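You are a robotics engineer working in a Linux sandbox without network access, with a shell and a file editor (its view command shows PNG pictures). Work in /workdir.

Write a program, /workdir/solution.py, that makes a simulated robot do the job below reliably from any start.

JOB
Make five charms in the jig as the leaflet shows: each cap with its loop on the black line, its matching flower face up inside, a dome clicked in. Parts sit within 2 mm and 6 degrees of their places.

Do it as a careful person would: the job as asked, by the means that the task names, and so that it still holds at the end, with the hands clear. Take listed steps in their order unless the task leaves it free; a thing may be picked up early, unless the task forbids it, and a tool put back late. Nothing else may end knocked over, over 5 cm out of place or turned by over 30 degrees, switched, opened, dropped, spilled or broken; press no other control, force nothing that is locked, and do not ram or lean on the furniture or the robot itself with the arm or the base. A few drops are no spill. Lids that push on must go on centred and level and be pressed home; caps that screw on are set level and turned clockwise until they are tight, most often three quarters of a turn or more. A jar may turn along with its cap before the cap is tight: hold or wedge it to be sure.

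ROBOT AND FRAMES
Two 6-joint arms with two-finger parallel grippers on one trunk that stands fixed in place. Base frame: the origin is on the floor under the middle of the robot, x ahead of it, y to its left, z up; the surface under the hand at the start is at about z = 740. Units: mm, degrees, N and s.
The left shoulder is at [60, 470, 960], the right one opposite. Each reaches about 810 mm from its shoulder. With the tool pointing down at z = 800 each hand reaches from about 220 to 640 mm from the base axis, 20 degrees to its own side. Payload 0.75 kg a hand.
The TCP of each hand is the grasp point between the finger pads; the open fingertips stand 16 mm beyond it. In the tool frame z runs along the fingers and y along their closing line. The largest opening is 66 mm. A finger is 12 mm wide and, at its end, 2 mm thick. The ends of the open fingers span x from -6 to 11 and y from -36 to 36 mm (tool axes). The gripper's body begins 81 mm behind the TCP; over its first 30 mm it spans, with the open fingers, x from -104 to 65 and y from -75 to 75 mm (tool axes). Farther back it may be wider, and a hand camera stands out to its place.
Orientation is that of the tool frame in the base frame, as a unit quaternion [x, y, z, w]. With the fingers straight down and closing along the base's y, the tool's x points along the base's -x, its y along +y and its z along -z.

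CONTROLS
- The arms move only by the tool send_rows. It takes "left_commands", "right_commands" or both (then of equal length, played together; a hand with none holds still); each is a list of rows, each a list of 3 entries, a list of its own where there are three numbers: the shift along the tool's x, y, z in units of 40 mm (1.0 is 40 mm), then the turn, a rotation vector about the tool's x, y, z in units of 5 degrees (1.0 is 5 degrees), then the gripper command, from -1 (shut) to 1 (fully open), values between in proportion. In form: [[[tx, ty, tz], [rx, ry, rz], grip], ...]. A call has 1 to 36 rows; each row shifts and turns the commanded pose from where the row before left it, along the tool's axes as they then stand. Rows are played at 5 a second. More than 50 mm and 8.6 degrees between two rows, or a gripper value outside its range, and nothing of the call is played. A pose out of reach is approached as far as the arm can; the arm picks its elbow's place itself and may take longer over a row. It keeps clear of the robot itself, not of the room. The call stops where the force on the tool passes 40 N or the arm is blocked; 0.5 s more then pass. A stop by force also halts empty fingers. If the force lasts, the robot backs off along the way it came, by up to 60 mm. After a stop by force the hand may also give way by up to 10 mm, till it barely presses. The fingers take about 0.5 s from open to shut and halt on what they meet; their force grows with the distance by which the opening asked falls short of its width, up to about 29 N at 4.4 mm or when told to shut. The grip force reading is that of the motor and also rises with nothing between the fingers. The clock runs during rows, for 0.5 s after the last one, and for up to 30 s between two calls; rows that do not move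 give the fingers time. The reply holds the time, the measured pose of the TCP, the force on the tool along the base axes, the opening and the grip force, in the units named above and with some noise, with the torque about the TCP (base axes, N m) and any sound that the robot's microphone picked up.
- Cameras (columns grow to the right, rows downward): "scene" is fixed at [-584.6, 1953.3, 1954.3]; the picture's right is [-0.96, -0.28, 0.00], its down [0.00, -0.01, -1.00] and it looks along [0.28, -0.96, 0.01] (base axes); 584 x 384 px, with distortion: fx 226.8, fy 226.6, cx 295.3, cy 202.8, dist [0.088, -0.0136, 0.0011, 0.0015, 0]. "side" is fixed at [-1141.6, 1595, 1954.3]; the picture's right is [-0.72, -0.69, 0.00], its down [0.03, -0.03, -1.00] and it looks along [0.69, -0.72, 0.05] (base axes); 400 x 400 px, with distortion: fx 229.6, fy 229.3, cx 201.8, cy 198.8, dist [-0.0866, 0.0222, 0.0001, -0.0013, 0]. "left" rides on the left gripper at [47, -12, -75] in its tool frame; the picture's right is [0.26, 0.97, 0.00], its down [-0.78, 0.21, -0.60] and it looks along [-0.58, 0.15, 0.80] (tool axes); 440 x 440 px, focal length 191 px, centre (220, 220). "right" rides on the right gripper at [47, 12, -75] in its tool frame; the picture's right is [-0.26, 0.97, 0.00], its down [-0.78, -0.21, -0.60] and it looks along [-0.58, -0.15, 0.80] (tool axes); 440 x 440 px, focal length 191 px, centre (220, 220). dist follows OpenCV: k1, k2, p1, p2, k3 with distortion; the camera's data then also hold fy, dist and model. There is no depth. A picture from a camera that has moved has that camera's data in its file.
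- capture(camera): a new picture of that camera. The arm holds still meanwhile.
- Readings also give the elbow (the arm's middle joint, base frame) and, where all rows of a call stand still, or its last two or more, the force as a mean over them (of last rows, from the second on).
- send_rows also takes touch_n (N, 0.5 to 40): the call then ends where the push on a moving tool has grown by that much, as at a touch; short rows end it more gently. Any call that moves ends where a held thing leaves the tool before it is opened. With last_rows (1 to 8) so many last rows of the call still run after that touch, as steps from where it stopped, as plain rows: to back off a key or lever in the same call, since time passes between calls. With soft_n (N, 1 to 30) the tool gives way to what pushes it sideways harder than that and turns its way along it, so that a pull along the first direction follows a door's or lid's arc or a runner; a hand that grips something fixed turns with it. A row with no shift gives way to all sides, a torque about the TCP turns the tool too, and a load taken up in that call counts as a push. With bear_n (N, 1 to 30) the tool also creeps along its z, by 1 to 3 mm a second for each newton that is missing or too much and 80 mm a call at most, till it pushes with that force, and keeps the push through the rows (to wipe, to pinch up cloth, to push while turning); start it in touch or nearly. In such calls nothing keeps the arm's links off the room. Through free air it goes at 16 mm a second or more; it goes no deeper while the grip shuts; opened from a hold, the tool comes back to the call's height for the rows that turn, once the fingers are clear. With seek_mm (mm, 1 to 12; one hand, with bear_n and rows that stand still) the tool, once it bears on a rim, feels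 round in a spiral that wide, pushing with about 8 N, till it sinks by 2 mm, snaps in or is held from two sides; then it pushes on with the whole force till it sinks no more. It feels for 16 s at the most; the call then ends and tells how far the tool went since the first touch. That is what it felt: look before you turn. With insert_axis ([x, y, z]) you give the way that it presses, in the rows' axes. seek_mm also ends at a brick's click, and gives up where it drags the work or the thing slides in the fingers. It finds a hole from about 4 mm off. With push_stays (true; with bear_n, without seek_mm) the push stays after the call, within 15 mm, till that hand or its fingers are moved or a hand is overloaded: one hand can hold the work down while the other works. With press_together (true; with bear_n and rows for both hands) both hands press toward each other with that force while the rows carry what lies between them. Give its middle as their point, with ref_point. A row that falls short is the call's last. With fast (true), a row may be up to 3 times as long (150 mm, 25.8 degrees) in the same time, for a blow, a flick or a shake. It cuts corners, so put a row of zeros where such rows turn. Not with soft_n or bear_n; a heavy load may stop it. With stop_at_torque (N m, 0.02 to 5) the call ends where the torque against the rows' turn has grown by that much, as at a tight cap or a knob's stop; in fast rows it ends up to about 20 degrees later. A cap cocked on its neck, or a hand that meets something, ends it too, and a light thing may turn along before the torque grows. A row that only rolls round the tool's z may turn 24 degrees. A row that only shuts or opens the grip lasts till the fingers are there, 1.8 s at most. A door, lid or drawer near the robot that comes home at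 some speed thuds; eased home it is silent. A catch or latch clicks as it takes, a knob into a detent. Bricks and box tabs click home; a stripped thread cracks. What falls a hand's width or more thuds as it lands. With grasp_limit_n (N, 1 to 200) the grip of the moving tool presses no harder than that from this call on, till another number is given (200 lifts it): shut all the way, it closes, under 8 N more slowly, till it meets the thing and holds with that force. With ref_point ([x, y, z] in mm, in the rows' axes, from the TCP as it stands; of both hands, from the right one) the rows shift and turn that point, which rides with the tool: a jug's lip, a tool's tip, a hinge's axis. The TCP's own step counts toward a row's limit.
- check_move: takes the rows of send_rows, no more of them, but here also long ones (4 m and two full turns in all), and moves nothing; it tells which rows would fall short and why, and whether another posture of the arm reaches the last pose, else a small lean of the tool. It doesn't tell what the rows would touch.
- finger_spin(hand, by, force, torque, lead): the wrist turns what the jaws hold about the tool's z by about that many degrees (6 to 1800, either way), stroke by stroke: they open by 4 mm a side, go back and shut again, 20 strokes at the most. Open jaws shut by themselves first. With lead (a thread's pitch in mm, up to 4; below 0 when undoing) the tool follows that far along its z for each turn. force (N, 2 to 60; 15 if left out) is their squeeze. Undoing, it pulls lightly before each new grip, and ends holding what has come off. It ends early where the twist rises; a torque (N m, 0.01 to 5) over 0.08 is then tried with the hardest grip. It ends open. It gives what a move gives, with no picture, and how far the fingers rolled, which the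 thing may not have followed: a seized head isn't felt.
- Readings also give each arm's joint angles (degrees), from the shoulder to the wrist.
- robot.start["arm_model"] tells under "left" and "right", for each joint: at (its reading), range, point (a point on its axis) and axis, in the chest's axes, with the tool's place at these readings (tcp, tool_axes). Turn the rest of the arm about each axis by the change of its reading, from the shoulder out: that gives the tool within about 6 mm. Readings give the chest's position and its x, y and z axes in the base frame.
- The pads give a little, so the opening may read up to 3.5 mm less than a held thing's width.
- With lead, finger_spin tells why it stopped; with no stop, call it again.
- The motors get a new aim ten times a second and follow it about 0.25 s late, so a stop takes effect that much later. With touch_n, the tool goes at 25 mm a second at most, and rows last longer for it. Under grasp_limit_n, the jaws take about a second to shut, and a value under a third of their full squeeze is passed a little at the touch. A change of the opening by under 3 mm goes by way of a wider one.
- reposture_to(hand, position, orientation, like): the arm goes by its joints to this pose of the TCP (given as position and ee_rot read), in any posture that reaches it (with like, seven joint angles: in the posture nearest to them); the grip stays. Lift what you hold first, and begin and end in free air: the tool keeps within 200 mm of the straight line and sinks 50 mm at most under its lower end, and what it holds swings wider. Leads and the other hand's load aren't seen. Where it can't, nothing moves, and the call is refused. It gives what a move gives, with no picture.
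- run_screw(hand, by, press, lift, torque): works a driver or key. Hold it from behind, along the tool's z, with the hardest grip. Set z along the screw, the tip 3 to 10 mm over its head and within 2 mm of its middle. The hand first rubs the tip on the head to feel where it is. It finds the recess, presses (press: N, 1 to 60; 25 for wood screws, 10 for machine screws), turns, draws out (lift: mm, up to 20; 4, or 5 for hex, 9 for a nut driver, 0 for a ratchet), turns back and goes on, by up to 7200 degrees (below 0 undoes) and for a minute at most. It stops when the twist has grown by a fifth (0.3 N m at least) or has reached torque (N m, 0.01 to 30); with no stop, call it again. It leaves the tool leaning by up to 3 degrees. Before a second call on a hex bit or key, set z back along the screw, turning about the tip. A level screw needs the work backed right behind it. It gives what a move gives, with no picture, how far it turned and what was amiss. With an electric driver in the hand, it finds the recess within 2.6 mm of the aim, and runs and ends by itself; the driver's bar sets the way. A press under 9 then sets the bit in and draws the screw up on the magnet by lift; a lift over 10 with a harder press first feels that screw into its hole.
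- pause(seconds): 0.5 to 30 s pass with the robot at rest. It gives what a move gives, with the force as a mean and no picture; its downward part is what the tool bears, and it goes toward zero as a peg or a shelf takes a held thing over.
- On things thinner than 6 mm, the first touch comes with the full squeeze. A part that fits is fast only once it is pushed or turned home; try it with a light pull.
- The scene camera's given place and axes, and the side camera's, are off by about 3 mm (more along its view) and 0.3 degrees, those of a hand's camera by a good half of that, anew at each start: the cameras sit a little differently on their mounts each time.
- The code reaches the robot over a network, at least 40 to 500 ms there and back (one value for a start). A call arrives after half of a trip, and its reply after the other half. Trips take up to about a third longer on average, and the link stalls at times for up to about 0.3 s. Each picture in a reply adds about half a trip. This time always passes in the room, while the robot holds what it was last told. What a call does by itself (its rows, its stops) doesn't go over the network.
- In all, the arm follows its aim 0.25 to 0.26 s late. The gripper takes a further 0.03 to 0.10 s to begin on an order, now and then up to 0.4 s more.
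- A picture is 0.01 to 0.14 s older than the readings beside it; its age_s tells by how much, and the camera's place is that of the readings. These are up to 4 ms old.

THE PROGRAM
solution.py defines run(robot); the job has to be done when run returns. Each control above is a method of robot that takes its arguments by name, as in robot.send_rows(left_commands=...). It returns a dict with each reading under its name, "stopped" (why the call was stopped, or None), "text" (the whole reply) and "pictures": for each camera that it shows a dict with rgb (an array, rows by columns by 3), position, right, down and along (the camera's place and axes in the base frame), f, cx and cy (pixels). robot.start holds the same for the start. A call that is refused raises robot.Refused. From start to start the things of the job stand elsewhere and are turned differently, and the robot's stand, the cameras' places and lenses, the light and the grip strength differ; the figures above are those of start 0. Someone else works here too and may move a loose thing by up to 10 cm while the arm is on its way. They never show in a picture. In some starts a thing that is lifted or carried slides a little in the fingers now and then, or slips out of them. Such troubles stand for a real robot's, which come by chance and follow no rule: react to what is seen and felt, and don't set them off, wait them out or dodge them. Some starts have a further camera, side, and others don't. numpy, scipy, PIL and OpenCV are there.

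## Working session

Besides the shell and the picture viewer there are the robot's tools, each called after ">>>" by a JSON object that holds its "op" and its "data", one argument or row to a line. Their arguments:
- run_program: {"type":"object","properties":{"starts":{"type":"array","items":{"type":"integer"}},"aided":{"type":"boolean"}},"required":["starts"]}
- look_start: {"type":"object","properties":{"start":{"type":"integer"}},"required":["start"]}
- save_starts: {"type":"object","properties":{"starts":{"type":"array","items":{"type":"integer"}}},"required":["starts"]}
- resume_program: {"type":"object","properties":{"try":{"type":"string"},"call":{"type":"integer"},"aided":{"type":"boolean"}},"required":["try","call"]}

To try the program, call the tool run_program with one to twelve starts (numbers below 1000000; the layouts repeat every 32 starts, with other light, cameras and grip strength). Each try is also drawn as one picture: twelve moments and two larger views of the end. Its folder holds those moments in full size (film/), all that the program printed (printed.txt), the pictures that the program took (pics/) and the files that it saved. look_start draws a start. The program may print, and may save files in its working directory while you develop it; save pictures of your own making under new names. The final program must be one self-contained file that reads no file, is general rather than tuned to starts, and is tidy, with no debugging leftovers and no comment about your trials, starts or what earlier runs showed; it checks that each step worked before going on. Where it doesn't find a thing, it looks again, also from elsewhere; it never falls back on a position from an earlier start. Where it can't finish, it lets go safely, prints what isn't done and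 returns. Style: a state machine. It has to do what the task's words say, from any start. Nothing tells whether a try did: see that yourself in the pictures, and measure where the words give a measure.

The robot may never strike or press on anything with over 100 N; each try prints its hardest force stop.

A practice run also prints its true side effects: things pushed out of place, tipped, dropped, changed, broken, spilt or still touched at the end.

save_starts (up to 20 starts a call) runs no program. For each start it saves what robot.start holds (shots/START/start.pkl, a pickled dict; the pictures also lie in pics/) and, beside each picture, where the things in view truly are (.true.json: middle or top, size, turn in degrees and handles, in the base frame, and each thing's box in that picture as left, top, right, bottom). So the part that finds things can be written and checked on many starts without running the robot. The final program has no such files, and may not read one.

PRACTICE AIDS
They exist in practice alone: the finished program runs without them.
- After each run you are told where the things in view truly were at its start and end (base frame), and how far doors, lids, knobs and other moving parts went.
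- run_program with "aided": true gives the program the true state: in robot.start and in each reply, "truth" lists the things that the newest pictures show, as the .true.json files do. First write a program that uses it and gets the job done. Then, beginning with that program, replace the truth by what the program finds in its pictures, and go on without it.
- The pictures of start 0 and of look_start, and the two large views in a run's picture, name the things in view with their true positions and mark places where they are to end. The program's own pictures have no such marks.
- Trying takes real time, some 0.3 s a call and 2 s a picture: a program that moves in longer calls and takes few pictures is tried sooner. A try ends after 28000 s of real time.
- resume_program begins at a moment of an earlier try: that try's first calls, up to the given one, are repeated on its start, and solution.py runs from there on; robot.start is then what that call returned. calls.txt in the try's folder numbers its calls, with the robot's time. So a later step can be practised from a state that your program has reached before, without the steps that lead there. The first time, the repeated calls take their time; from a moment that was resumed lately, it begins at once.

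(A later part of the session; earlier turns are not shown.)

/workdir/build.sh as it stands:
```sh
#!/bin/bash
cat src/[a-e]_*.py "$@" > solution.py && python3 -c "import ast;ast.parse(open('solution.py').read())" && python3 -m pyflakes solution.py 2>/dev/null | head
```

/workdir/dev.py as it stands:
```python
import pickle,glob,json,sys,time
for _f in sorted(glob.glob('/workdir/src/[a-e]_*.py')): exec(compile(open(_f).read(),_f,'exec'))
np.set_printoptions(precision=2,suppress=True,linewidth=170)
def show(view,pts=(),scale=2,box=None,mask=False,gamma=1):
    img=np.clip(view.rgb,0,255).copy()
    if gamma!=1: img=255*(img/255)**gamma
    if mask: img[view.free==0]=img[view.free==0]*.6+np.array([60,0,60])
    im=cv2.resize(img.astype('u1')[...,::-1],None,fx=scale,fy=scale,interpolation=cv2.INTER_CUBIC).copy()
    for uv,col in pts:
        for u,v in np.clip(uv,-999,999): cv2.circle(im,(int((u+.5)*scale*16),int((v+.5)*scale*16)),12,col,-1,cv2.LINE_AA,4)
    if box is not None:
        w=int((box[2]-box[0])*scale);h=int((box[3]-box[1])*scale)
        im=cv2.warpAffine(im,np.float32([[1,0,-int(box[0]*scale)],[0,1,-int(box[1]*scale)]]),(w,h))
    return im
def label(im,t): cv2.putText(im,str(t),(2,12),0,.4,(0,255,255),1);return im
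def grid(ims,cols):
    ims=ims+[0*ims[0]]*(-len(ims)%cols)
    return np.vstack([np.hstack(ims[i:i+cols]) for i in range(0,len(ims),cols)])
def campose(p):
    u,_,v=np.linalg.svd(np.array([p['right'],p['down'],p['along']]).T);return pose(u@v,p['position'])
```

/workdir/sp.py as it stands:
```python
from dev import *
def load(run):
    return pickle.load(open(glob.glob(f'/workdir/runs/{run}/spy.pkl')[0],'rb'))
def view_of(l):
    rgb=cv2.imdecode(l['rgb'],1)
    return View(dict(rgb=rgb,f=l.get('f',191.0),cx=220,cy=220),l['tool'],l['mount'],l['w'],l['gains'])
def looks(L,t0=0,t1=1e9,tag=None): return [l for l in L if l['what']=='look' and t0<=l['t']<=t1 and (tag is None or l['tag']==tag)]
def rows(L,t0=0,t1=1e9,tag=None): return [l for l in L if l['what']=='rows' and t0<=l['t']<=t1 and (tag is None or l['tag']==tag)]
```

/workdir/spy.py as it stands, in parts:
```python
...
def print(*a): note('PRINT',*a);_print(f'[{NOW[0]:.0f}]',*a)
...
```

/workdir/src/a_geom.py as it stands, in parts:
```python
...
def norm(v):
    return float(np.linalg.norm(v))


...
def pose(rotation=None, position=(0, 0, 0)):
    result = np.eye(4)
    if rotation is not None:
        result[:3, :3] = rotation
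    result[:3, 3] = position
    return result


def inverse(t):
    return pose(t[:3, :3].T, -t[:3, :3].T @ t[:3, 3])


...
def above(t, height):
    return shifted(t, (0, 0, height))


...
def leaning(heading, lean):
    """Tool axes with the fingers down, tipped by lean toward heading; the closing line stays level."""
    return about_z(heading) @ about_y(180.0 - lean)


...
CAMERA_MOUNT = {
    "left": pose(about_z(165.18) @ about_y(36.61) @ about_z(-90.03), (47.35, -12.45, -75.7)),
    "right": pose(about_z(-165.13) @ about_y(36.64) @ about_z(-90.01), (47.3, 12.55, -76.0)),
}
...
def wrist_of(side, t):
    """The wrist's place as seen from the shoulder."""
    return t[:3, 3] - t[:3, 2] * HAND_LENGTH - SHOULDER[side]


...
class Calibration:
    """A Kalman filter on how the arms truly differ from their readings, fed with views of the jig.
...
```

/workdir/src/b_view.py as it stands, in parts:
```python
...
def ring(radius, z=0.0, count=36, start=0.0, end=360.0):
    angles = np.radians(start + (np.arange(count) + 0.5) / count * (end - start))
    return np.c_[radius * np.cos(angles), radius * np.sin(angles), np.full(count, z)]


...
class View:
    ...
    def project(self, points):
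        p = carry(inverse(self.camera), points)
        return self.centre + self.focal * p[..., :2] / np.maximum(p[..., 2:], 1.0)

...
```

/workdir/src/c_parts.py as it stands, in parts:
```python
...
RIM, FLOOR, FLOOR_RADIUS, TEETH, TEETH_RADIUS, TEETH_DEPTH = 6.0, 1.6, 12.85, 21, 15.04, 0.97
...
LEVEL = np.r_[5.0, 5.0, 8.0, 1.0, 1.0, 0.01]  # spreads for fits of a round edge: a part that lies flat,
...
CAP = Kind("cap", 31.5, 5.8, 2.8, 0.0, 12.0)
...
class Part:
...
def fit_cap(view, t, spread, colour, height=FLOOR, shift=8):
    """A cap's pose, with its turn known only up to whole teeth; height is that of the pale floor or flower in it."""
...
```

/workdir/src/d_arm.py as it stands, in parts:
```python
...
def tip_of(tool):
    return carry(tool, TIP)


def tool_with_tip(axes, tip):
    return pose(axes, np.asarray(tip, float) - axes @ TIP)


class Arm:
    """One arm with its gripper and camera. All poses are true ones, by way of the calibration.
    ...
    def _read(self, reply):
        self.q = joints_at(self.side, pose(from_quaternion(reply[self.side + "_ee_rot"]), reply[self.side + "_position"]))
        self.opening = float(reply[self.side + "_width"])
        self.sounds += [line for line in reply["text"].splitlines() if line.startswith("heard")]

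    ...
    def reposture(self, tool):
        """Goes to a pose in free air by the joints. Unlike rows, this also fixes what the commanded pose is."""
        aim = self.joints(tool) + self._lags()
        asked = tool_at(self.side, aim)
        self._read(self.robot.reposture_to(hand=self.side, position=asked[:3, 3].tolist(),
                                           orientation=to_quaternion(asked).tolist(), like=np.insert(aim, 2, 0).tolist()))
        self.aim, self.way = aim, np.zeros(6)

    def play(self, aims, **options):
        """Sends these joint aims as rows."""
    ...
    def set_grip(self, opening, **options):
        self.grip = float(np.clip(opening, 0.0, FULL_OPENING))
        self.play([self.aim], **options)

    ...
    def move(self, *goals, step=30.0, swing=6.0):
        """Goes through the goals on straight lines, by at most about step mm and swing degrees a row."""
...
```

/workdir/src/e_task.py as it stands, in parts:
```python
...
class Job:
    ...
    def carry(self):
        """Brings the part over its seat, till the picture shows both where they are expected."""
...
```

View /workdir/v/a.png

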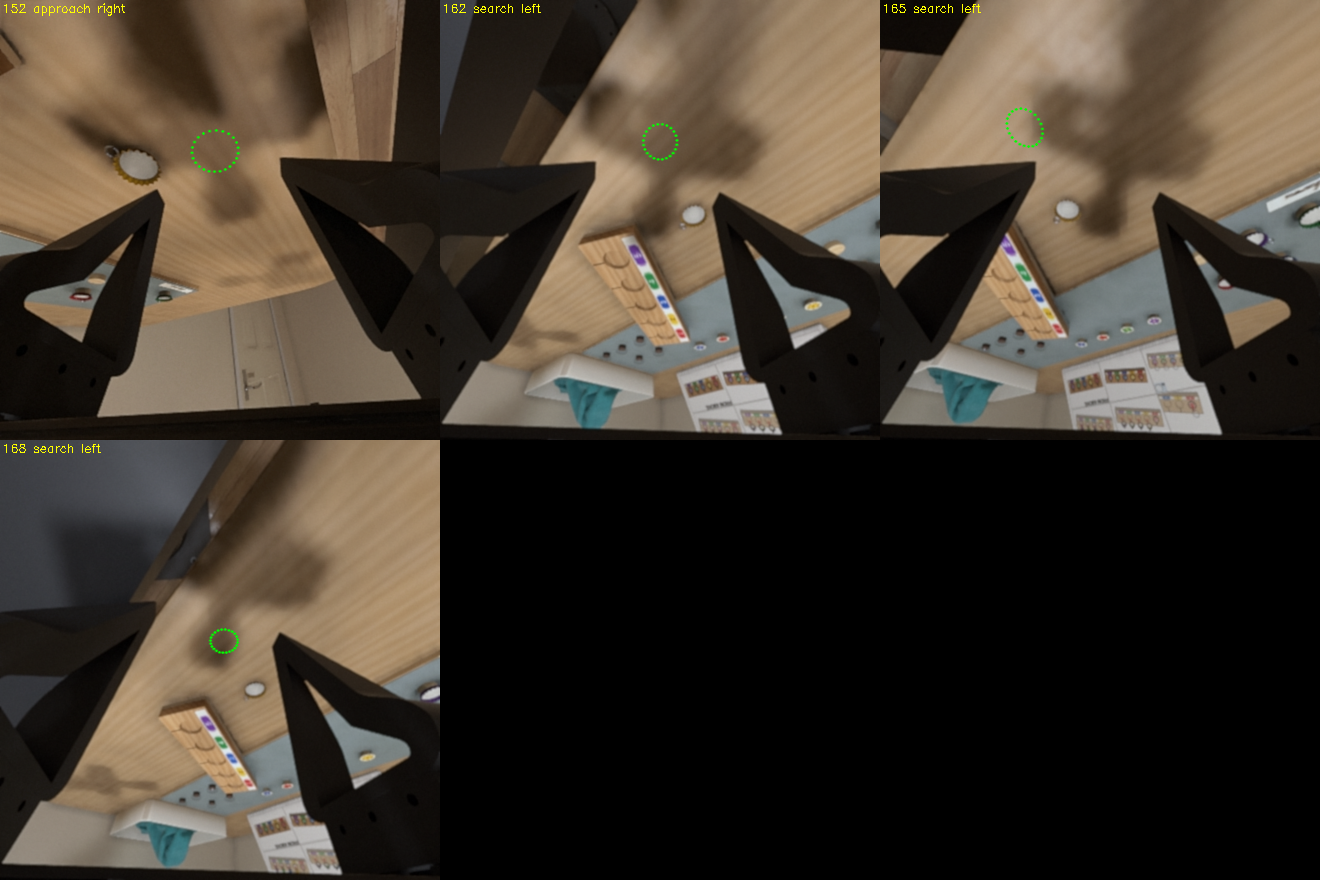

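```bash
cd /workdir && python3 - <<'EOF'
from sp import *
L=load('016_start12')
ims=[]
for l in looks(L,106,126)+looks(L,170,197):
    v=view_of(l)
    t=l['part'] if l['held'] is None else l['tool']@l['held']
    if t is None: continue
    part=Part(CAP,1,t)
    f=fit_cap(v,t,LEVEL,1)
    pts=[(v.project(carry(f.pose,ring(FLOOR_RADIUS,FLOOR,24))),(0,255,0)),(v.project(carry(f.pose,ring(16,6,21,-180/21,360-180/21))),(0,0,255))]
    c=v.project(t[:3,3])
    ims.append(label(show(v,pts,3.5,(c[0]-50,c[1]-50,c[0]+50,c[1]+50)),f"{l['t']:.0f} {l['tag']} {l['side']} z {f.pose[2,3]:.1f} sup {f.support:.2f}"))
    print(l['t'],t[:3,3],f.pose[:3,3],tip_of(l['tool']),[x[1:] for x in l['truth'] if 'yellow charm' in x[0]],inverse(CAMERA_MOUNT[l['side']])[:3]@l['mount'][:,3])
cv2.imwrite('v/a.png',grid(ims[:8],4))
EOF
```

```text
111.5 [517.12 163.85 745.59] [516.99 166.74 744.72] [521.63 164.58 792.77] [([518.0, 164.0, 760.0], -110.0, 0)] [ 1.52 -0.36 -0.73]
117.0 [516.99 166.74 744.72] [515.99 164.16 746.82] [518.21 166.69 767.72] [([518.0, 164.0, 760.0], -110.0, 0)] [ 1.52 -0.36 -0.73]
124.2 [515.39 164.13 770.59] [514.47 164.77 769.97] [511.99 166.05 769.72] [([516.0, 165.0, 784.0], -108.0, 0)] [ 1.52 -0.36 -0.73]
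170.2 [265.49 101.22 734.07] [261.16 103.16 729.46] [219.59  56.09 825.32] [([353.0, 67.0, 743.0], -175.0, 0)] [ 1.52 -0.36 -0.73]
172.7 [265.49 101.22 734.07] [265.49 101.22 734.07] [312.78  56.33 825.21] [([353.0, 67.0, 743.0], -175.0, 0)] [ 1.52 -0.36 -0.73]
181.2 [353.22  68.65 729.95] [354.18  69.19 727.98] [351.36  66.8  769.68] [([353.0, 67.0, 743.0], -175.0, 0)] [ 0.13  1.49 -1.25]
183.3 [354.18  69.19 727.98] [354.05  69.51 728.28] [354.5   70.55 748.7 ] [([353.0, 67.0, 743.0], -175.0, 0)] [ 0.13  1.49 -1.25]
190.1 [351.35  66.35 744.94] [351.9   66.44 745.62] [352.63  68.94 749.38] [([350.0, 64.0, 760.0], -175.0, 1)] [ 0.13  1.49 -1.25]
194.0 [ 462.34 -107.87  777.26] [ 462.29 -107.88  777.12] [ 464.13 -106.1   781.1 ] [([458.0, -111.0, 791.0], 152.0, 2)] [ 0.13  1.49 -1.25]Traceback (most recent call last):
  File "<stdin>", line 14, in <module>
  File "/workdir/dev.py", line 18, in grid
    return np.vstack([np.hstack(ims[i:i+cols]) for i in range(0,len(ims),cols)])
           ~~~~~~~~~^^^^^^^^^^^^^^^^^^^^^^^^^^^^^^^^^^^^^^^^^^^^^^^^^^^^^^^^^^^^
    return _nx.concatenate(arrs, 0, dtype=dtype, casting=casting)
           ~~~~~~~~~~~~~~~^^^^^^^^^^^^^^^^^^^^^^^^^^^^^^^^^^^^^^^
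ValueError: all the input array dimensions except for the concatenation axis must match exactly, but along dimension 1, the array at index 0 has size 1399 and the array at index 1 has size 1400
```

View /workdir/v/a.png

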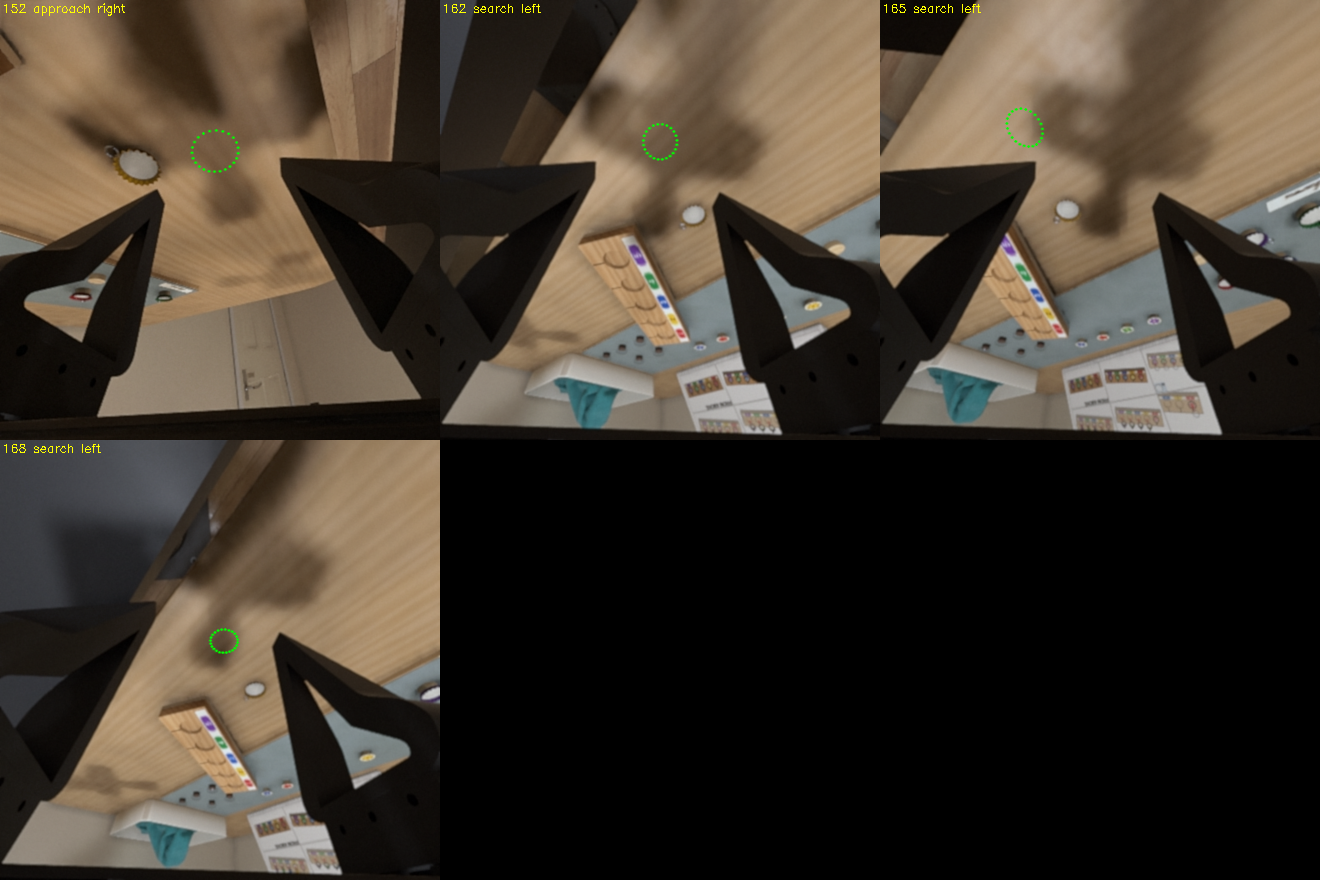

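```bash
cd /workdir && sed -i 's/w=int((box\[2\]-box\[0\])\*scale);h=int((box\[3\]-box\[1\])\*scale)/w=round((box[2]-box[0])*scale);h=round((box[3]-box[1])*scale)/' dev.py && python3 - <<'EOF'
from sp import *
out=[]
for r in sorted(glob.glob('runs/01[56]_*')):
    R=[l for l in load(r[5:]) if l['what']=='rows']
    for a,b in zip(R,R[1:]):
        if a['side']==b['side'] and np.allclose(a['aim'],b['aim']) and abs(a['w']-b['w'])>2 and b['tag'] in('grasp','place'):
            if b['tag']=='place' and a['w']>b['w']-12 or b['tag']=='grasp':
                print(r[5:],b['tag'],b['side'][0],round(a['w']),round(b['w']),'dt',round(b['t']-a['t'],1),'tip',(tip_of(b['tool'])-tip_of(a['tool'])).round(1),'lag',(a['aim']-a['q'])[:5].round(1),'dq',(b['q']-a['q'])[:5].round(1),round(norm(wrist_of(a['side'],a['tool']))))
EOF
```

```text
015_start1 grasp l 43 31 dt 1.5 tip [ 1.  -0.3  1.5] lag [-0.2 -0.6 -1.  -0.2 -0. ] dq [ 0.   0.1 -0.5 -0.1  0.5] 523
015_start1 place l 31 40 dt 1.2 tip [ 0.4  0.6 -0.2] lag [-0.1 -0.7 -0.7 -0.1  0.1] dq [ 0.   0.  -0.1 -0.3  0.1] 538
015_start1 grasp r 37 24 dt 1.9 tip [0.3 0.  0.1] lag [-0.2 -0.6 -0.8 -0.2 -0.3] dq [-0.   0.  -0.   0.1 -0.1] 535
015_start1 place r 24 33 dt 1.1 tip [ 0.2  0.1 -1.7] lag [-0.2 -0.8  0.1  0.2 -0.6] dq [-0.   0.   0.4  0.4 -0.8] 568
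015_start1 grasp r 37 25 dt 1.5 tip [-1.7 -1.2 -1.2] lag [-0.1 -0.6  0.1  0.1 -0.3] dq [ 0.   0.   0.2 -0.   0.1] 477
015_start1 grasp l 37 25 dt 1.5 tip [-3.9 -2.6 -0.3] lag [-0.5 -0.2  0.2 -0.1 -1.1] dq [ 0.4  0.1 -0.   0.3 -0.3] 517
015_start1 place l 25 34 dt 1.4 tip [ 0.6  0.4 -0.1] lag [-0.2 -0.7 -0.6  0.  -0.2] dq [-0.  -0.   0.1 -0.1 -0.1] 540
015_start34 grasp l 43 31 dt 1.6 tip [ 0.3 -0.9 -0.4] lag [-0.2 -0.6 -0.8  0.3 -0.4] dq [ 0.1  0.1 -0.1  0.  -0.2] 535
015_start34 grasp r 43 31 dt 1.6 tip [ 0.  -1.  -0.4] lag [-0.4 -0.8  0.1  0.1  0. ] dq [-0.1 -0.   0.2  0.  -0. ] 515
015_start34 place r 31 39 dt 1.0 tip [-1.6 -0.8 -0. ] lag [ 0.3 -0.5 -0.4 -0.   0.3] dq [ 0.1  0.  -0.   0.   0.5] 461
015_start34 grasp r 38 24 dt 1.8 tip [1.2 0.4 0.3] lag [-0.3 -0.8 -0.9 -0.1 -0. ] dq [-0.  -0.   0.2  0.1 -0.6] 554
015_start34 place r 24 33 dt 0.8 tip [-0.6 -0.1 -0.8] lag [ 0.2 -0.5 -0.1  0.2 -0. ] dq [ 0.   0.1 -0.  -0.   0.1] 492
015_start34 grasp r 42 24 dt 2.0 tip [-0.3  0.8 -0.9] lag [ 0.3 -0.5 -0.8 -0.   0. ] dq [ 0.1  0.1 -0.1 -0.1 -0. ] 486
015_start34 place r 24 34 dt 1.4 tip [-0.1 -0.2  0. ] lag [ 0.2 -0.8 -0.5  0.1  0.1] dq [ 0.  -0.   0.  -0.1  0.1] 467
015_start34 grasp l 44 31 dt 1.9 tip [ 0.6 -0.3  0.8] lag [ 0.1 -0.6 -1.1  0.1  0.3] dq [-0.   0.  -0.2 -0.   0.2] 505
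015_start34 grasp r 45 31 dt 2.0 tip [-0.4  0.1  0. ] lag [ 0.3 -0.6 -0.2 -0.2 -0.1] dq [ 0.1  0.  -0.  -0.1  0. ] 516
015_start34 place r 31 39 dt 1.1 tip [-0.1 -0.1  0.1] lag [-0.2 -1.8 -0.2 -0.1  0.1] dq [-0. -0.  0.  0. -0.] 496
015_start34 grasp l 45 31 dt 2.0 tip [-1.5  0.9 -2.5] lag [-0.3 -0.4 -0.4 -0.   0.2] dq [-0.1  0.2  0.1  0.1  0. ] 533
015_start34 place l 31 39 dt 1.0 tip [1.  1.2 0. ] lag [ 0.1 -1.   0.  -0.1 -0.5] dq [-0.1  0.  -0.  -0.1  0.2] 560
015_start34 grasp l 44 32 dt 1.6 tip [-0.9  0.6 -0.5] lag [-0.3 -0.3 -0.3 -0.   0.1] dq [ 0.   0.1 -0.  -0.1  0.3] 439
015_start34 place l 32 40 dt 0.8 tip [ 0.8 -1.1  0.1] lag [-0.4 -0.5 -1.2  0.2 -0. ] dq [-0.   0.1 -0.2 -0.  -0.2] 537
015_start34 grasp l 43 31 dt 1.7 tip [-0.4 -0.2 -0.4] lag [ 0.2 -0.6 -0.4  0.3  0.2] dq [ 0.1  0.1 -0.  -0.1  0.1] 467
015_start34 place l 31 39 dt 0.9 tip [-0.   1.4  0.5] lag [ 0.2 -1.7 -0.2  0.   0.3] dq [ 0.  -0.1  0.  -0.3  0.3] 496
015_start34 grasp l 39 24 dt 1.6 tip [-0.8 -0.3 -0.5] lag [ 0.2 -0.6 -1.   0.6  0. ] dq [ 0.   0.1 -0.1  0.4  0.2] 538
015_start34 place l 24 33 dt 1.0 tip [ 0.6  0.2 -0.1] lag [-0.3 -0.8 -0.7  0.3 -0.2] dq [-0.1  0.  -0.1  0.1  0. ] 546
015_start34 grasp r 37 24 dt 1.8 tip [0.5 0.3 0.2] lag [-0.3 -0.7 -1.  -0.1 -0.1] dq [-0.  -0.1  0.1  0.1 -0.3] 557
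015_start34 place r 24 33 dt 0.8 tip [-0.5  0.4 -0.7] lag [-0.2 -0.4 -1.1  0.  -0.2] dq [-0.1  0.1 -0.   0.6 -0.2] 460
015_start34 grasp r 38 24 dt 2.3 tip [1.6 0.1 1.1] lag [-0.3 -0.8 -0.9 -0.  -0.1] dq [-0.1  0.1 -0.3  0.  -0.1] 576
015_start34 place r 24 33 dt 1.0 tip [-0.   0.8 -0.2] lag [-0.4 -0.6 -1.   0.5 -0.2] dq [-0.   0.1 -0.1  0.3 -0. ] 523
015_start38 grasp l 43 31 dt 1.8 tip [0.1 1.  0.4] lag [-0.2 -0.9 -0.5 -0.3  0. ] dq [-0.1 -0.  -0.  -0.1  0.2] 542
015_start38 place l 31 40 dt 1.0 tip [ 0.7  0.1 -0.5] lag [ 0.2 -1.2 -0.4  0.   0.3] dq [-0.   0.1  0.   0.  -0.2] 578
015_start38 grasp r 37 24 dt 1.7 tip [1.8 0.3 1.7] lag [ 0.1 -0.8 -1.2 -0.2 -0.3] dq [-0.   0.1 -0.4 -0.3  0.2] 552
015_start38 place r 24 33 dt 0.9 tip [-0.8  0.5 -0. ] lag [ 0.1 -0.5 -1.1  0.4 -0.1] dq [-0.   0.  -0.   0.7  0.1] 536
015_start38 grasp r 37 24 dt 1.8 tip [0.1 0.2 0. ] lag [ 0.3 -0.7 -0.6 -0.3 -0. ] dq [ 0.  -0.   0.1 -0.1 -0.1] 539
015_start38 place r 24 34 dt 1.4 tip [-0.1 -0.4 -0.2] lag [ 0.3 -0.8 -0.6  0.3  0.1] dq [-0.   0.  -0.1  0.   0.2] 537
015_start38 grasp r 43 31 dt 1.8 tip [-3.2  0.4 -1. ] lag [ 0.  -0.4  0.1  0.4  0.5] dq [ 0.2  0.  -0.2  0.1  0.8] 537
016_start0 grasp l 43 32 dt 1.4 tip [0.1 0.1 0. ] lag [-0.3 -0.8 -0.4 -0.2 -0.2] dq [-0. -0.  0. -0. -0.] 540
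016_start11 grasp l 43 31 dt 2.0 tip [-0.2 -1.8 -0.4] lag [ 0.3 -0.5 -1.   0.3 -0. ] dq [-0.   0.2 -0.4  0.6  0.1] 527
016_start12 grasp l 43 31 dt 2.0 tip [-3.2  1.7 -3.8] lag [ 0.3 -0.5 -0.1 -0.1 -0.2] dq [ 0.1  0.2  0.3 -0.1  0.2] 532
016_start12 grasp r 43 32 dt 1.7 tip [-0.3  2.6 -0. ] lag [ 0.3 -0.4 -1.1  0.4 -0.3] dq [ 0.1  0.1 -0.1  0.2 -0.5] 555
016_start15 grasp l 43 31 dt 2.0 tip [ 0.6 -0.5  0.2] lag [-0.3 -1.  -0.1 -0.  -0.8] dq [-0.  -0.   0.1 -0.1 -0.4] 557
016_start15 grasp r 43 31 dt 1.9 tip [ 0.4 -0.2 -0.8] lag [-0.3 -0.5 -0.   0.2 -0.3] dq [-0.2  0.   0.2  0.3 -0.4] 465
016_start18 grasp l 43 31 dt 1.7 tip [ 0.6 -1.  -0. ] lag [-0.2 -0.8 -0.8  0.1 -0.2] dq [-0.   0.  -0.   0.3 -0.3] 529
016_start21 grasp l 43 31 dt 1.6 tip [ 1.  -0.4  2.1] lag [ 0.  -0.7 -1.2  0.2  0.4] dq [-0.   0.1 -0.7 -0.   0.7] 546
016_start24 grasp l 43 31 dt 1.8 tip [-0.8  1.8 -1.6] lag [-0.2 -0.7 -0.3 -0.1  0.4] dq [-0.   0.2 -0.1 -0.2  0.5] 540
016_start24 grasp r 43 32 dt 1.8 tip [ 1.1  0.2 -0. ] lag [-0.4 -0.7 -0.6 -0.5 -0. ] dq [-0.1  0.1 -0.3 -0.1  0.2] 544
016_start29 grasp l 43 31 dt 1.5 tip [1.1 0.1 0.6] lag [ 0.3 -0.6 -1.  -0.3  0. ] dq [-0.   0.1 -0.3 -0.2  0.2] 534
016_start3 grasp l 43 31 dt 1.5 tip [-0.   0.8 -0.9] lag [-0.2 -1.   0.3 -0.5 -0.2] dq [-0.1 -0.   0.2 -0.  -0.2] 552
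016_start3 grasp r 43 32 dt 1.7 tip [-0.6  0.4 -0.2] lag [ 0.1 -0.4 -1.2  0.1  0.4] dq [-0.   0.1 -0.2  0.3  0.2] 470
016_start5 grasp l 43 31 dt 1.4 tip [ 0.7 -0.4  1.8] lag [ 0.2 -0.9 -1.1  0.1  0. ] dq [-0.   0.1 -0.6  0.2  0.6] 559
016_start7 grasp l 43 32 dt 1.4 tip [ 1.5 -0.7 -0.1] lag [ 0.2 -0.7 -0.7 -0.5 -0.1] dq [ 0.  -0.   0.2 -0.5 -0.6] 558
016_start8 grasp l 43 31 dt 1.8 tip [ 0.1 -0.6  1.1] lag [-0.2 -0.8 -1.3  0.3  0.4] dq [-0.  -0.1 -0.   0.2  0.1] 543
```

```bash
cd /workdir && python3 - <<'EOF'
from sp import *
D=[];Z=[];G=[]
for r in sorted(glob.glob('runs/01[56]_*')):
    R=[l for l in load(r[5:]) if l['what']!='note']
    for a,b in zip(R,R[1:]):
        if a['side']!=b['side']: continue
        if a['what']=='rows' and b['what']=='look': D.append(b['q']-a['q'])
        if a['what']=='rows' and b['what']=='rows' and np.allclose(a['aim'],b['aim']):
            (G if abs(a['w']-b['w'])>2 else Z).append(np.r_[b['q']-a['q'],b['t']-a['t'],a['w'],b['w']])
D=np.array(D);G=np.array(G);print(len(D),'rows->look rms',D.std(0),'max',abs(D).max(0))
print(len(Z),np.array(Z)[:10])
for name,m in (('close on part',(G[:,7]>35)&(G[:,7]<47)&(G[:,8]<33)),('release',(G[:,7]<33)&(G[:,8]>G[:,7])&(G[:,8]<45)),('open wide',G[:,8]>60)):
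    print(name,m.sum(),G[m,:7].std(0))
EOF
grep -n "joint angles" runs/015_start34/calls.txt | head -2; head -c 900 runs/015_start34/calls.txt
```

```text
494 rows->look rms [0.04 0.07 0.14 0.1  0.12 0.13] max [0.2  0.24 0.48 0.51 0.44 0.56]
30 [[ 0.03  0.09 -0.15 -0.07 -0.09  0.06  0.8  31.9  31.9 ]
 [ 0.03 -1.3  -0.58  0.28  1.46 -0.22  0.8  30.6  30.6 ]
 [ 0.04 -0.99 -0.72  0.04  1.78 -0.03  0.8  30.6  30.6 ]
 [-0.05 -1.09 -0.69  0.37  1.7  -0.34  0.8  30.6  30.6 ]
 [-0.03 -0.9  -1.18  0.32  1.91 -0.41  0.8  30.6  30.6 ]
 [-0.04 -0.67 -1.69  0.37  2.29 -0.45  0.9  30.6  30.6 ]
 [ 0.02 -0.35 -2.47  0.29  2.74 -0.28  0.8  30.6  30.6 ]
 [ 0.03 -0.6  -2.18  0.12  2.76 -0.19  0.8  30.6  30.6 ]
 [ 0.02 -1.32  1.1  -0.05  0.65  0.02  0.8  30.6  30.6 ]
 [ 0.06 -2.02  2.1  -0.14  0.5   0.1   0.8  30.6  30.6 ]]
close on part 36 [0.09 0.08 0.24 0.2  0.34 0.21 0.21]
release 24 [0.11 0.06 0.13 0.3  0.3  0.34 0.34]
open wide 26 [0.03 0.11 0.17 0.18 0.28 0.17 0.23]
1 2.0 s reposture_to
2 2.8 s send_rows
3 2.9 s capture
4 4.5 s reposture_to
5 5.3 s send_rows
6 5.3 s capture
7 8.6 s send_rows
8 8.7 s capture
9 10.5 s send_rows
10 10.6 s capture
11 13.7 s send_rows
12 13.8 s capture
13 16.7 s send_rows
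14 16.8 s capture
15 20.6 s send_rows
16 20.8 s capture
17 23.4 s send_rows
18 23.4 s capture
19 26.3 s send_rows
20 26.4 s capture
21 29.4 s send_rows
22 29.5 s capture
23 32.0 s send_rows
24 32.1 s capture
25 35.5 s send_rows
26 35.6 s capture
27 42.2 s send_rows
28 45.0 s send_rows
29 45.1 s capture
30 47.9 s send_rows
31 48.0 s capture
32 51.1 s send_rows
33 51.2 s capture
34 55.1 s send_rows
35 55.2 s capture
36 58.2 s send_rows
37 58.3 s capture
38 61.4 s send_rows
39 61.5 s capture
40 63.8 s send_rows
41 63.9 s capture
42 67.3 s send_rows
43 67.4 s capture
44 72.6 s send_rows
45 72.7 s capture
46 76.3 s send_rows
47 79.5 s send_rows
48 79.6 s cap
```

```bash
cd /workdir && cat > exp.py <<'EOF'

def run(robot):
    np.set_printoptions(precision=2,suppress=True,linewidth=170)
    cal=Calibration();a=Arm(robot,'left',cal);log=[]
    def rec(tag,r=None):
        if r is not None: a._read(r)
        log.append(dict(tag=tag,q=a.q.copy(),aim=a.aim.copy(),tip=a.tip,t=None if r is None else r['time'],j=None if r is None else r['left_joint angles']))
    def wait(tag,n=5):
        for i in range(n): rec(tag,robot.pause(seconds=0.5))
    T=tool_with_tip(leaning(-20,10),(530,180,830))
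    a.reposture(T);a.set_grip(43);rec('start');wait('w')
    for k in range(4):
        a.move(above(T,25));a.move(above(T,6),T,step=8.0);rec('move');wait('w')
        a.play([a.aim]*2);rec('zero');a.play([a.aim]*2);rec('zero')
        a.set_grip(31,grasp_limit_n=12);rec('close');wait('w',2)
        a.set_grip(43);rec('open');a.set_grip(31);rec('close');a.set_grip(43);rec('open')
        for j,d in ((4,.5),(4,.3),(2,.5),(2,.3),(3,.5),(3,.3)):
            aim=a.aim.copy();aim[j]+=d*(1 if k%2 else -1);a.play([aim]*2);rec(f'step{j}');wait('w',2)
    import pickle;pickle.dump(log,open('log.pkl','wb'))
EOF
./build.sh exp.py
```

```text
(no output)
```

>>> {"op": "run_program", "data": {
  "starts": [12],
  "aided": true
}}

```text
start 12: the program ran to its end; ended at 171 s after 139 calls; force stops 0; side effects: none; picture: runs/017_start12/film.png
truly, at the start (base frame, mm): charm jig middle [415.0, -80.0, 757.0], turned 152.0 degrees; red charm cap middle [588.0, 182.0, 760.0], turned -55.0 degrees; red flower disc middle [630.0, -85.0, 758.0], turned 90.0 degrees; yellow charm cap middle [518.0, 164.0, 760.0], turned -110.0 degrees; yellow flower disc middle [630.0, 95.0, 758.0], turned 160.0 degrees; blue charm cap middle [587.0, 247.0, 760.0], turned -140.0 degrees; blue flower disc middle [630.0, -145.0, 758.0], turned -130.0 degrees; green charm cap middle [518.0, 290.0, 760.0], turned -75.0 degrees; green flower disc middle [630.0, -25.0, 758.0], turned -60.0 degrees; purple charm cap middle [517.0, 230.0, 760.0], turned -30.0 degrees; purple flower disc middle [630.0, 35.0, 758.0], turned 10.0 degrees; charms project board middle [590.0, -25.0, 748.0], turned -90.0 degrees
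truly, at the end (base frame, mm): charm jig middle [415.0, -80.0, 757.0], turned 152.0 degrees; red charm cap middle [588.0, 182.0, 760.0], turned -55.0 degrees; red flower disc middle [630.0, -85.0, 758.0], turned 90.0 degrees; yellow charm cap middle [518.0, 164.0, 760.0], turned -110.0 degrees; yellow flower disc middle [630.0, 95.0, 758.0], turned 160.0 degrees; blue charm cap middle [587.0, 247.0, 760.0], turned -140.0 degrees; blue flower disc middle [630.0, -145.0, 758.0], turned -130.0 degrees; green charm cap middle [518.0, 290.0, 760.0], turned -75.0 degrees; green flower disc middle [630.0, -25.0, 758.0], turned -60.0 degrees; purple charm cap middle [517.0, 230.0, 760.0], turned -30.0 degrees; purple flower disc middle [630.0, 35.0, 758.0], turned 10.0 degrees; charms project board middle [590.0, -25.0, 748.0], turned -90.0 degrees; charm leaflet middle [855.0, -130.0, 873.0], turned -87.0 degrees
```

```bash
cd /workdir && python3 - <<'EOF'
from dev import *
L=pickle.load(open(sorted(glob.glob('runs/*/log.pkl'))[-1],'rb'))
for a,b in list(zip(L,L[1:]))[:72]:
    print(f"{b['tag']:6s}",(b['q']-a['q']),'lag',(b['aim']-b['q']),'tip',(b['tip']-a['tip']).round(1))
EOF
```

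```text
w      [ 0.01 -0.    0.04 -0.   -0.04  0.01] lag [-0.01 -0.59 -0.34 -0.08  0.01 -0.24] tip [-0.1 -0.  -0.2]
w      [-0.02  0.06 -0.08  0.06  0.12 -0.05] lag [ 0.01 -0.64 -0.27 -0.13 -0.11 -0.19] tip [-0.1  0.1 -0.2]
w      [-0.02  0.03  0.03  0.   -0.06 -0.02] lag [ 0.03 -0.67 -0.3  -0.14 -0.05 -0.17] tip [ 0.1  0.2 -0.4]
w      [ 0.    0.01  0.01 -0.   -0.01  0.  ] lag [ 0.03 -0.68 -0.31 -0.14 -0.04 -0.17] tip [ 0.   0.  -0.1]
w      [-0.   -0.01  0.06 -0.   -0.05 -0.  ] lag [ 0.03 -0.67 -0.37 -0.14  0.01 -0.17] tip [-0.1  0.1 -0.2]
move   [ 0.    0.15 -0.33 -0.28  0.17  0.01] lag [ 0.03 -0.6   0.05 -0.   -0.52  0.07] tip [1.2 0.3 0.3]
w      [ 0.   -0.02  0.1  -0.   -0.08  0.01] lag [ 0.03 -0.58 -0.05 -0.   -0.44  0.07] tip [-0.2  0.1 -0.3]
w      [ 0.01  0.07 -0.09 -0.    0.02  0.01] lag [ 0.02 -0.65  0.04 -0.   -0.46  0.06] tip [ 0.2 -0.2 -0.2]
w      [ 0.06  0.12 -0.19 -0.2   0.27  0.14] lag [-0.04 -0.77  0.24  0.2  -0.74 -0.08] tip [-0.1  0.2 -0.2]
w      [ 0.   -0.02  0.1  -0.   -0.08  0.01] lag [-0.04 -0.75  0.14  0.2  -0.66 -0.09] tip [-0.2  0.1 -0.3]
w      [-0.01 -0.01  0.09 -0.   -0.09 -0.01] lag [-0.03 -0.74  0.04  0.2  -0.57 -0.08] tip [-0.1  0.2 -0.4]
zero   [-0.04 -0.04  0.12  0.13 -0.13 -0.1 ] lag [ 0.01 -0.7  -0.08  0.07 -0.44  0.02] tip [-0.1  0.1 -0.2]
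zero   [ 0.03  0.06  0.14 -0.01 -0.2   0.04] lag [-0.01 -0.76 -0.22  0.08 -0.25 -0.02] tip [-0.3 -0.1 -1.2]
close  [ 0.01 -0.04  0.37 -0.03 -0.08  0.03] lag [-0.02 -0.72 -0.59  0.11 -0.17 -0.05] tip [-1.5  0.9 -1.6]
w      [-0.01 -0.    0.03  0.   -0.02 -0.01] lag [-0.01 -0.72 -0.62  0.11 -0.14 -0.04] tip [ 0.   0.1 -0.1]
w      [ 0.    0.02  0.01 -0.   -0.03  0.  ] lag [-0.01 -0.73 -0.63  0.11 -0.12 -0.04] tip [ 0.  -0.  -0.2]
open   [ 0.02 -0.01  0.01 -0.   -0.    0.02] lag [-0.03 -0.73 -0.64  0.11 -0.11 -0.06] tip [-0.1 -0.1  0. ]
close  [-0.03  0.02 -0.03  0.17  0.07  0.  ] lag [ 0.01 -0.75 -0.61 -0.06 -0.18 -0.06] tip [-0.2 -0.1 -0.1]
open   [ 0.02 -0.01  0.01 -0.   -0.    0.02] lag [-0.01 -0.74 -0.62 -0.06 -0.18 -0.08] tip [-0.1 -0.1  0. ]
step4  [ 0.07 -0.01  0.02 -0.09 -0.72  0.13] lag [-0.08 -0.73 -0.64  0.04  0.05 -0.21] tip [ 2.  -1.8  0.4]
w      [-0.01 -0.    0.03  0.   -0.02 -0.01] lag [-0.07 -0.73 -0.66  0.03  0.07 -0.2 ] tip [ 0.   0.1 -0.1]
w      [ 0.01 -0.    0.04 -0.   -0.04  0.01] lag [-0.08 -0.73 -0.7   0.04  0.11 -0.21] tip [-0.1 -0.  -0.2]
step4  [-0.02  0.04 -0.09  0.06  0.15 -0.05] lag [-0.06 -0.77 -0.62 -0.02 -0.34 -0.15] tip [-0.1  0.1  0. ]
w      [-0.    0.04 -0.09  0.    0.05 -0.01] lag [-0.05 -0.81 -0.53 -0.02 -0.39 -0.15] tip [ 0.2 -0.1  0.1]
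w      [ 0.01 -0.05  0.11 -0.06 -0.16  0.04] lag [-0.06 -0.76 -0.63  0.03 -0.23 -0.19] tip [ 0.1 -0.  -0. ]
step2  [-0.02  0.12 -0.26  0.13  0.1  -0.08] lag [-0.04 -0.88 -0.87 -0.1  -0.33 -0.11] tip [ 0.6 -0.6  0.2]
w      [-0.    0.04 -0.09  0.    0.05 -0.01] lag [-0.04 -0.91 -0.78 -0.1  -0.38 -0.1 ] tip [ 0.2 -0.1  0.1]
w      [-0.02 -0.09  0.13  0.07 -0.2  -0.05] lag [-0.02 -0.83 -0.92 -0.17 -0.18 -0.05] tip [ 0.1 -0.1  0.2]
step2  [-0.01 -0.03 -0.5  -0.03  0.16  0.08] lag [-0.01 -0.8  -0.71 -0.14 -0.34 -0.14] tip [ 2.1 -1.1  2.9]
w      [ 0.    0.02 -0.06  0.    0.04  0.  ] lag [-0.01 -0.82 -0.66 -0.14 -0.38 -0.14] tip [ 0.1 -0.1  0.1]
w      [ 0.01  0.08 -0.24 -0.11  0.2  -0.06] lag [-0.02 -0.9  -0.42 -0.03 -0.58 -0.07] tip [0.5 0.  0.4]
step3  [-0.02  0.04  0.01 -0.31 -0.42 -0.1 ] lag [ 0.   -0.94 -0.43 -0.22 -0.16  0.02] tip [ 1.8  0.2 -0.1]
w      [0. 0. 0. 0. 0. 0.] lag [ 0.   -0.94 -0.43 -0.22 -0.16  0.02] tip [0. 0. 0.]
w      [ 0.01 -0.01  0.04 -0.   -0.03  0.01] lag [-0.01 -0.93 -0.47 -0.21 -0.13  0.01] tip [-0.1  0.  -0.1]
step3  [ 0.   -0.03  0.06 -0.58 -0.07  0.02] lag [-0.01 -0.9  -0.52  0.06 -0.06 -0.01] tip [1.  1.5 0.1]
w      [ 0.02  0.   -0.01 -0.    0.01  0.03] lag [-0.03 -0.9  -0.52  0.07 -0.07 -0.03] tip [-0.1 -0.2  0. ]
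w      [0. 0. 0. 0. 0. 0.] lag [-0.03 -0.9  -0.52  0.07 -0.07 -0.03] tip [0. 0. 0.]
move   [-0.01 -0.63  0.03  1.15  0.91 -0.09] lag [-0.02 -0.61 -0.02  0.07 -0.16  0.06] tip [-3.7 -1.8  5.2]
w      [-0.01  0.07 -0.09  0.06  0.12 -0.04] lag [-0.01 -0.68  0.07  0.02 -0.28  0.09] tip [-0.1  0.  -0.3]
w      [ 0.   -0.01  0.11 -0.   -0.09  0.01] lag [-0.01 -0.67 -0.03  0.02 -0.19  0.09] tip [-0.2  0.1 -0.4]
w      [ 0.    0.02  0.01 -0.   -0.03  0.  ] lag [-0.01 -0.69 -0.05  0.02 -0.16  0.09] tip [ 0.  -0.  -0.2]
w      [ 0.   -0.02  0.1  -0.   -0.08  0.01] lag [-0.02 -0.66 -0.15  0.02 -0.08  0.08] tip [-0.2  0.1 -0.3]
w      [-0.03  0.03  0.01  0.06  0.06 -0.06] lag [ 0.02 -0.7  -0.16 -0.04 -0.15  0.14] tip [-0.2  0.3 -0.4]
zero   [-0.   -0.    0.07 -0.   -0.07 -0.  ] lag [ 0.02 -0.69 -0.22 -0.04 -0.08  0.14] tip [-0.1  0.1 -0.3]
zero   [ 0.01 -0.02  0.07 -0.   -0.06  0.02] lag [ 0.01 -0.67 -0.3  -0.03 -0.02  0.12] tip [-0.2  0.  -0.2]
close  [ 0.03  0.11  0.09 -0.09  0.23  0.09] lag [-0.02 -0.78 -0.39  0.06 -0.25  0.04] tip [-1.3  0.9 -1.6]
w      [ 0.01 -0.01  0.04 -0.   -0.03  0.01] lag [-0.03 -0.77 -0.42  0.06 -0.22  0.03] tip [-0.1  0.  -0.1]
w      [ 0.    0.01  0.01 -0.   -0.01  0.  ] lag [-0.03 -0.78 -0.43  0.06 -0.21  0.03] tip [ 0.  -0.  -0.1]
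open   [ 0.    0.01  0.01 -0.   -0.01  0.  ] lag [-0.03 -0.79 -0.43  0.06 -0.19  0.03] tip [ 0.  -0.  -0.1]
close  [-0.04  0.04 -0.06  0.18  0.08 -0.13] lag [ 0.02 -0.83 -0.37 -0.12 -0.28  0.15] tip [-0.1 -0.1 -0.1]
open   [ 0.    0.01  0.01 -0.   -0.01  0.  ] lag [ 0.02 -0.83 -0.37 -0.12 -0.26  0.15] tip [ 0.  -0.  -0.1]
step4  [ 0.04 -0.    0.06 -0.38  0.08  0.21] lag [-0.03 -0.83 -0.43  0.26  0.15 -0.06] tip [-0.1  1.  -0.3]
w      [ 0.    0.01  0.01 -0.   -0.01  0.  ] lag [-0.03 -0.84 -0.44  0.26  0.17 -0.06] tip [ 0.   0.  -0.1]
w      [ 0.01 -0.01  0.04 -0.   -0.03  0.01] lag [-0.03 -0.83 -0.47  0.26  0.2  -0.07] tip [-0.1  0.  -0.1]
step4  [-0.06  0.04 -0.03  0.15  0.56 -0.14] lag [ 0.02 -0.87 -0.44  0.1  -0.07  0.07] tip [-1.7  1.2 -0.5]
w      [0. 0. 0. 0. 0. 0.] lag [ 0.02 -0.87 -0.44  0.1  -0.07  0.07] tip [0. 0. 0.]
w      [ 0.01  0.02 -0.01 -0.   -0.    0.01] lag [ 0.01 -0.89 -0.43  0.11 -0.06  0.06] tip [ 0.  -0.1 -0.1]
step2  [ 0.03 -0.08  0.43  0.27 -0.33  0.06] lag [-0.02 -0.8  -0.36 -0.17  0.26  0.  ] tip [-1.5 -0.5 -1.4]
w      [-0.02  0.06 -0.08  0.06  0.12 -0.05] lag [ 0.   -0.86 -0.29 -0.22  0.14  0.05] tip [-0.1  0.1 -0.2]
w      [ 0.02  0.01  0.03 -0.24  0.05 -0.  ] lag [-0.02 -0.87 -0.31  0.01  0.09  0.06] tip [ 0.   0.7 -0.2]
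step2  [-0.01 -0.03  0.23 -0.02  0.06  0.02] lag [-0.01 -0.84 -0.25  0.03  0.03  0.04] tip [-1.2  0.9 -1. ]
w      [-0.02  0.06 -0.08  0.06  0.12 -0.05] lag [ 0.01 -0.89 -0.17 -0.03 -0.09  0.09] tip [-0.1  0.1 -0.2]
w      [ 0.01 -0.    0.04 -0.   -0.04  0.01] lag [ 0.01 -0.89 -0.21 -0.02 -0.05  0.08] tip [-0.1 -0.  -0.2]
step3  [-0.03  0.    0.03  0.4   0.19 -0.1 ] lag [ 0.04 -0.89 -0.25  0.08 -0.24  0.17] tip [-1.3 -0.4 -0.3]
w      [ 0.01  0.02 -0.01 -0.   -0.    0.01] lag [ 0.03 -0.91 -0.23  0.08 -0.24  0.16] tip [ 0.  -0.1 -0.1]
w      [ 0.    0.01  0.01 -0.   -0.01  0.  ] lag [ 0.03 -0.92 -0.24  0.08 -0.22  0.16] tip [ 0.  -0.  -0.1]
step3  [ 0.07  0.03 -0.03  0.15  0.06  0.12] lag [-0.04 -0.95 -0.21  0.23 -0.28  0.05] tip [-0.7 -0.9 -0.2]
w      [ 0.   -0.02  0.07  0.11 -0.09  0.07] lag [-0.05 -0.93 -0.27  0.12 -0.19 -0.02] tip [-0.2 -0.3 -0.1]
w      [ 0.    0.01  0.01 -0.   -0.01  0.  ] lag [-0.05 -0.94 -0.28  0.12 -0.18 -0.02] tip [ 0.  -0.  -0.1]
move   [-0.   -0.43 -1.08 -0.77 -0.55 -0.62] lag [-0.04 -0.5  -0.07 -0.15 -0.26  0.1 ] tip [ 9.1 -2.8 10.2]
w      [-0.02  0.04 -0.01  0.06  0.07 -0.05] lag [-0.02 -0.54 -0.05 -0.21 -0.33  0.15] tip [-0.2  0.2 -0.4]
w      [ 0.03  0.01  0.03 -0.13 -0.    0.09] lag [-0.05 -0.55 -0.09 -0.08 -0.33  0.07] tip [-0.1  0.2 -0.3]
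```

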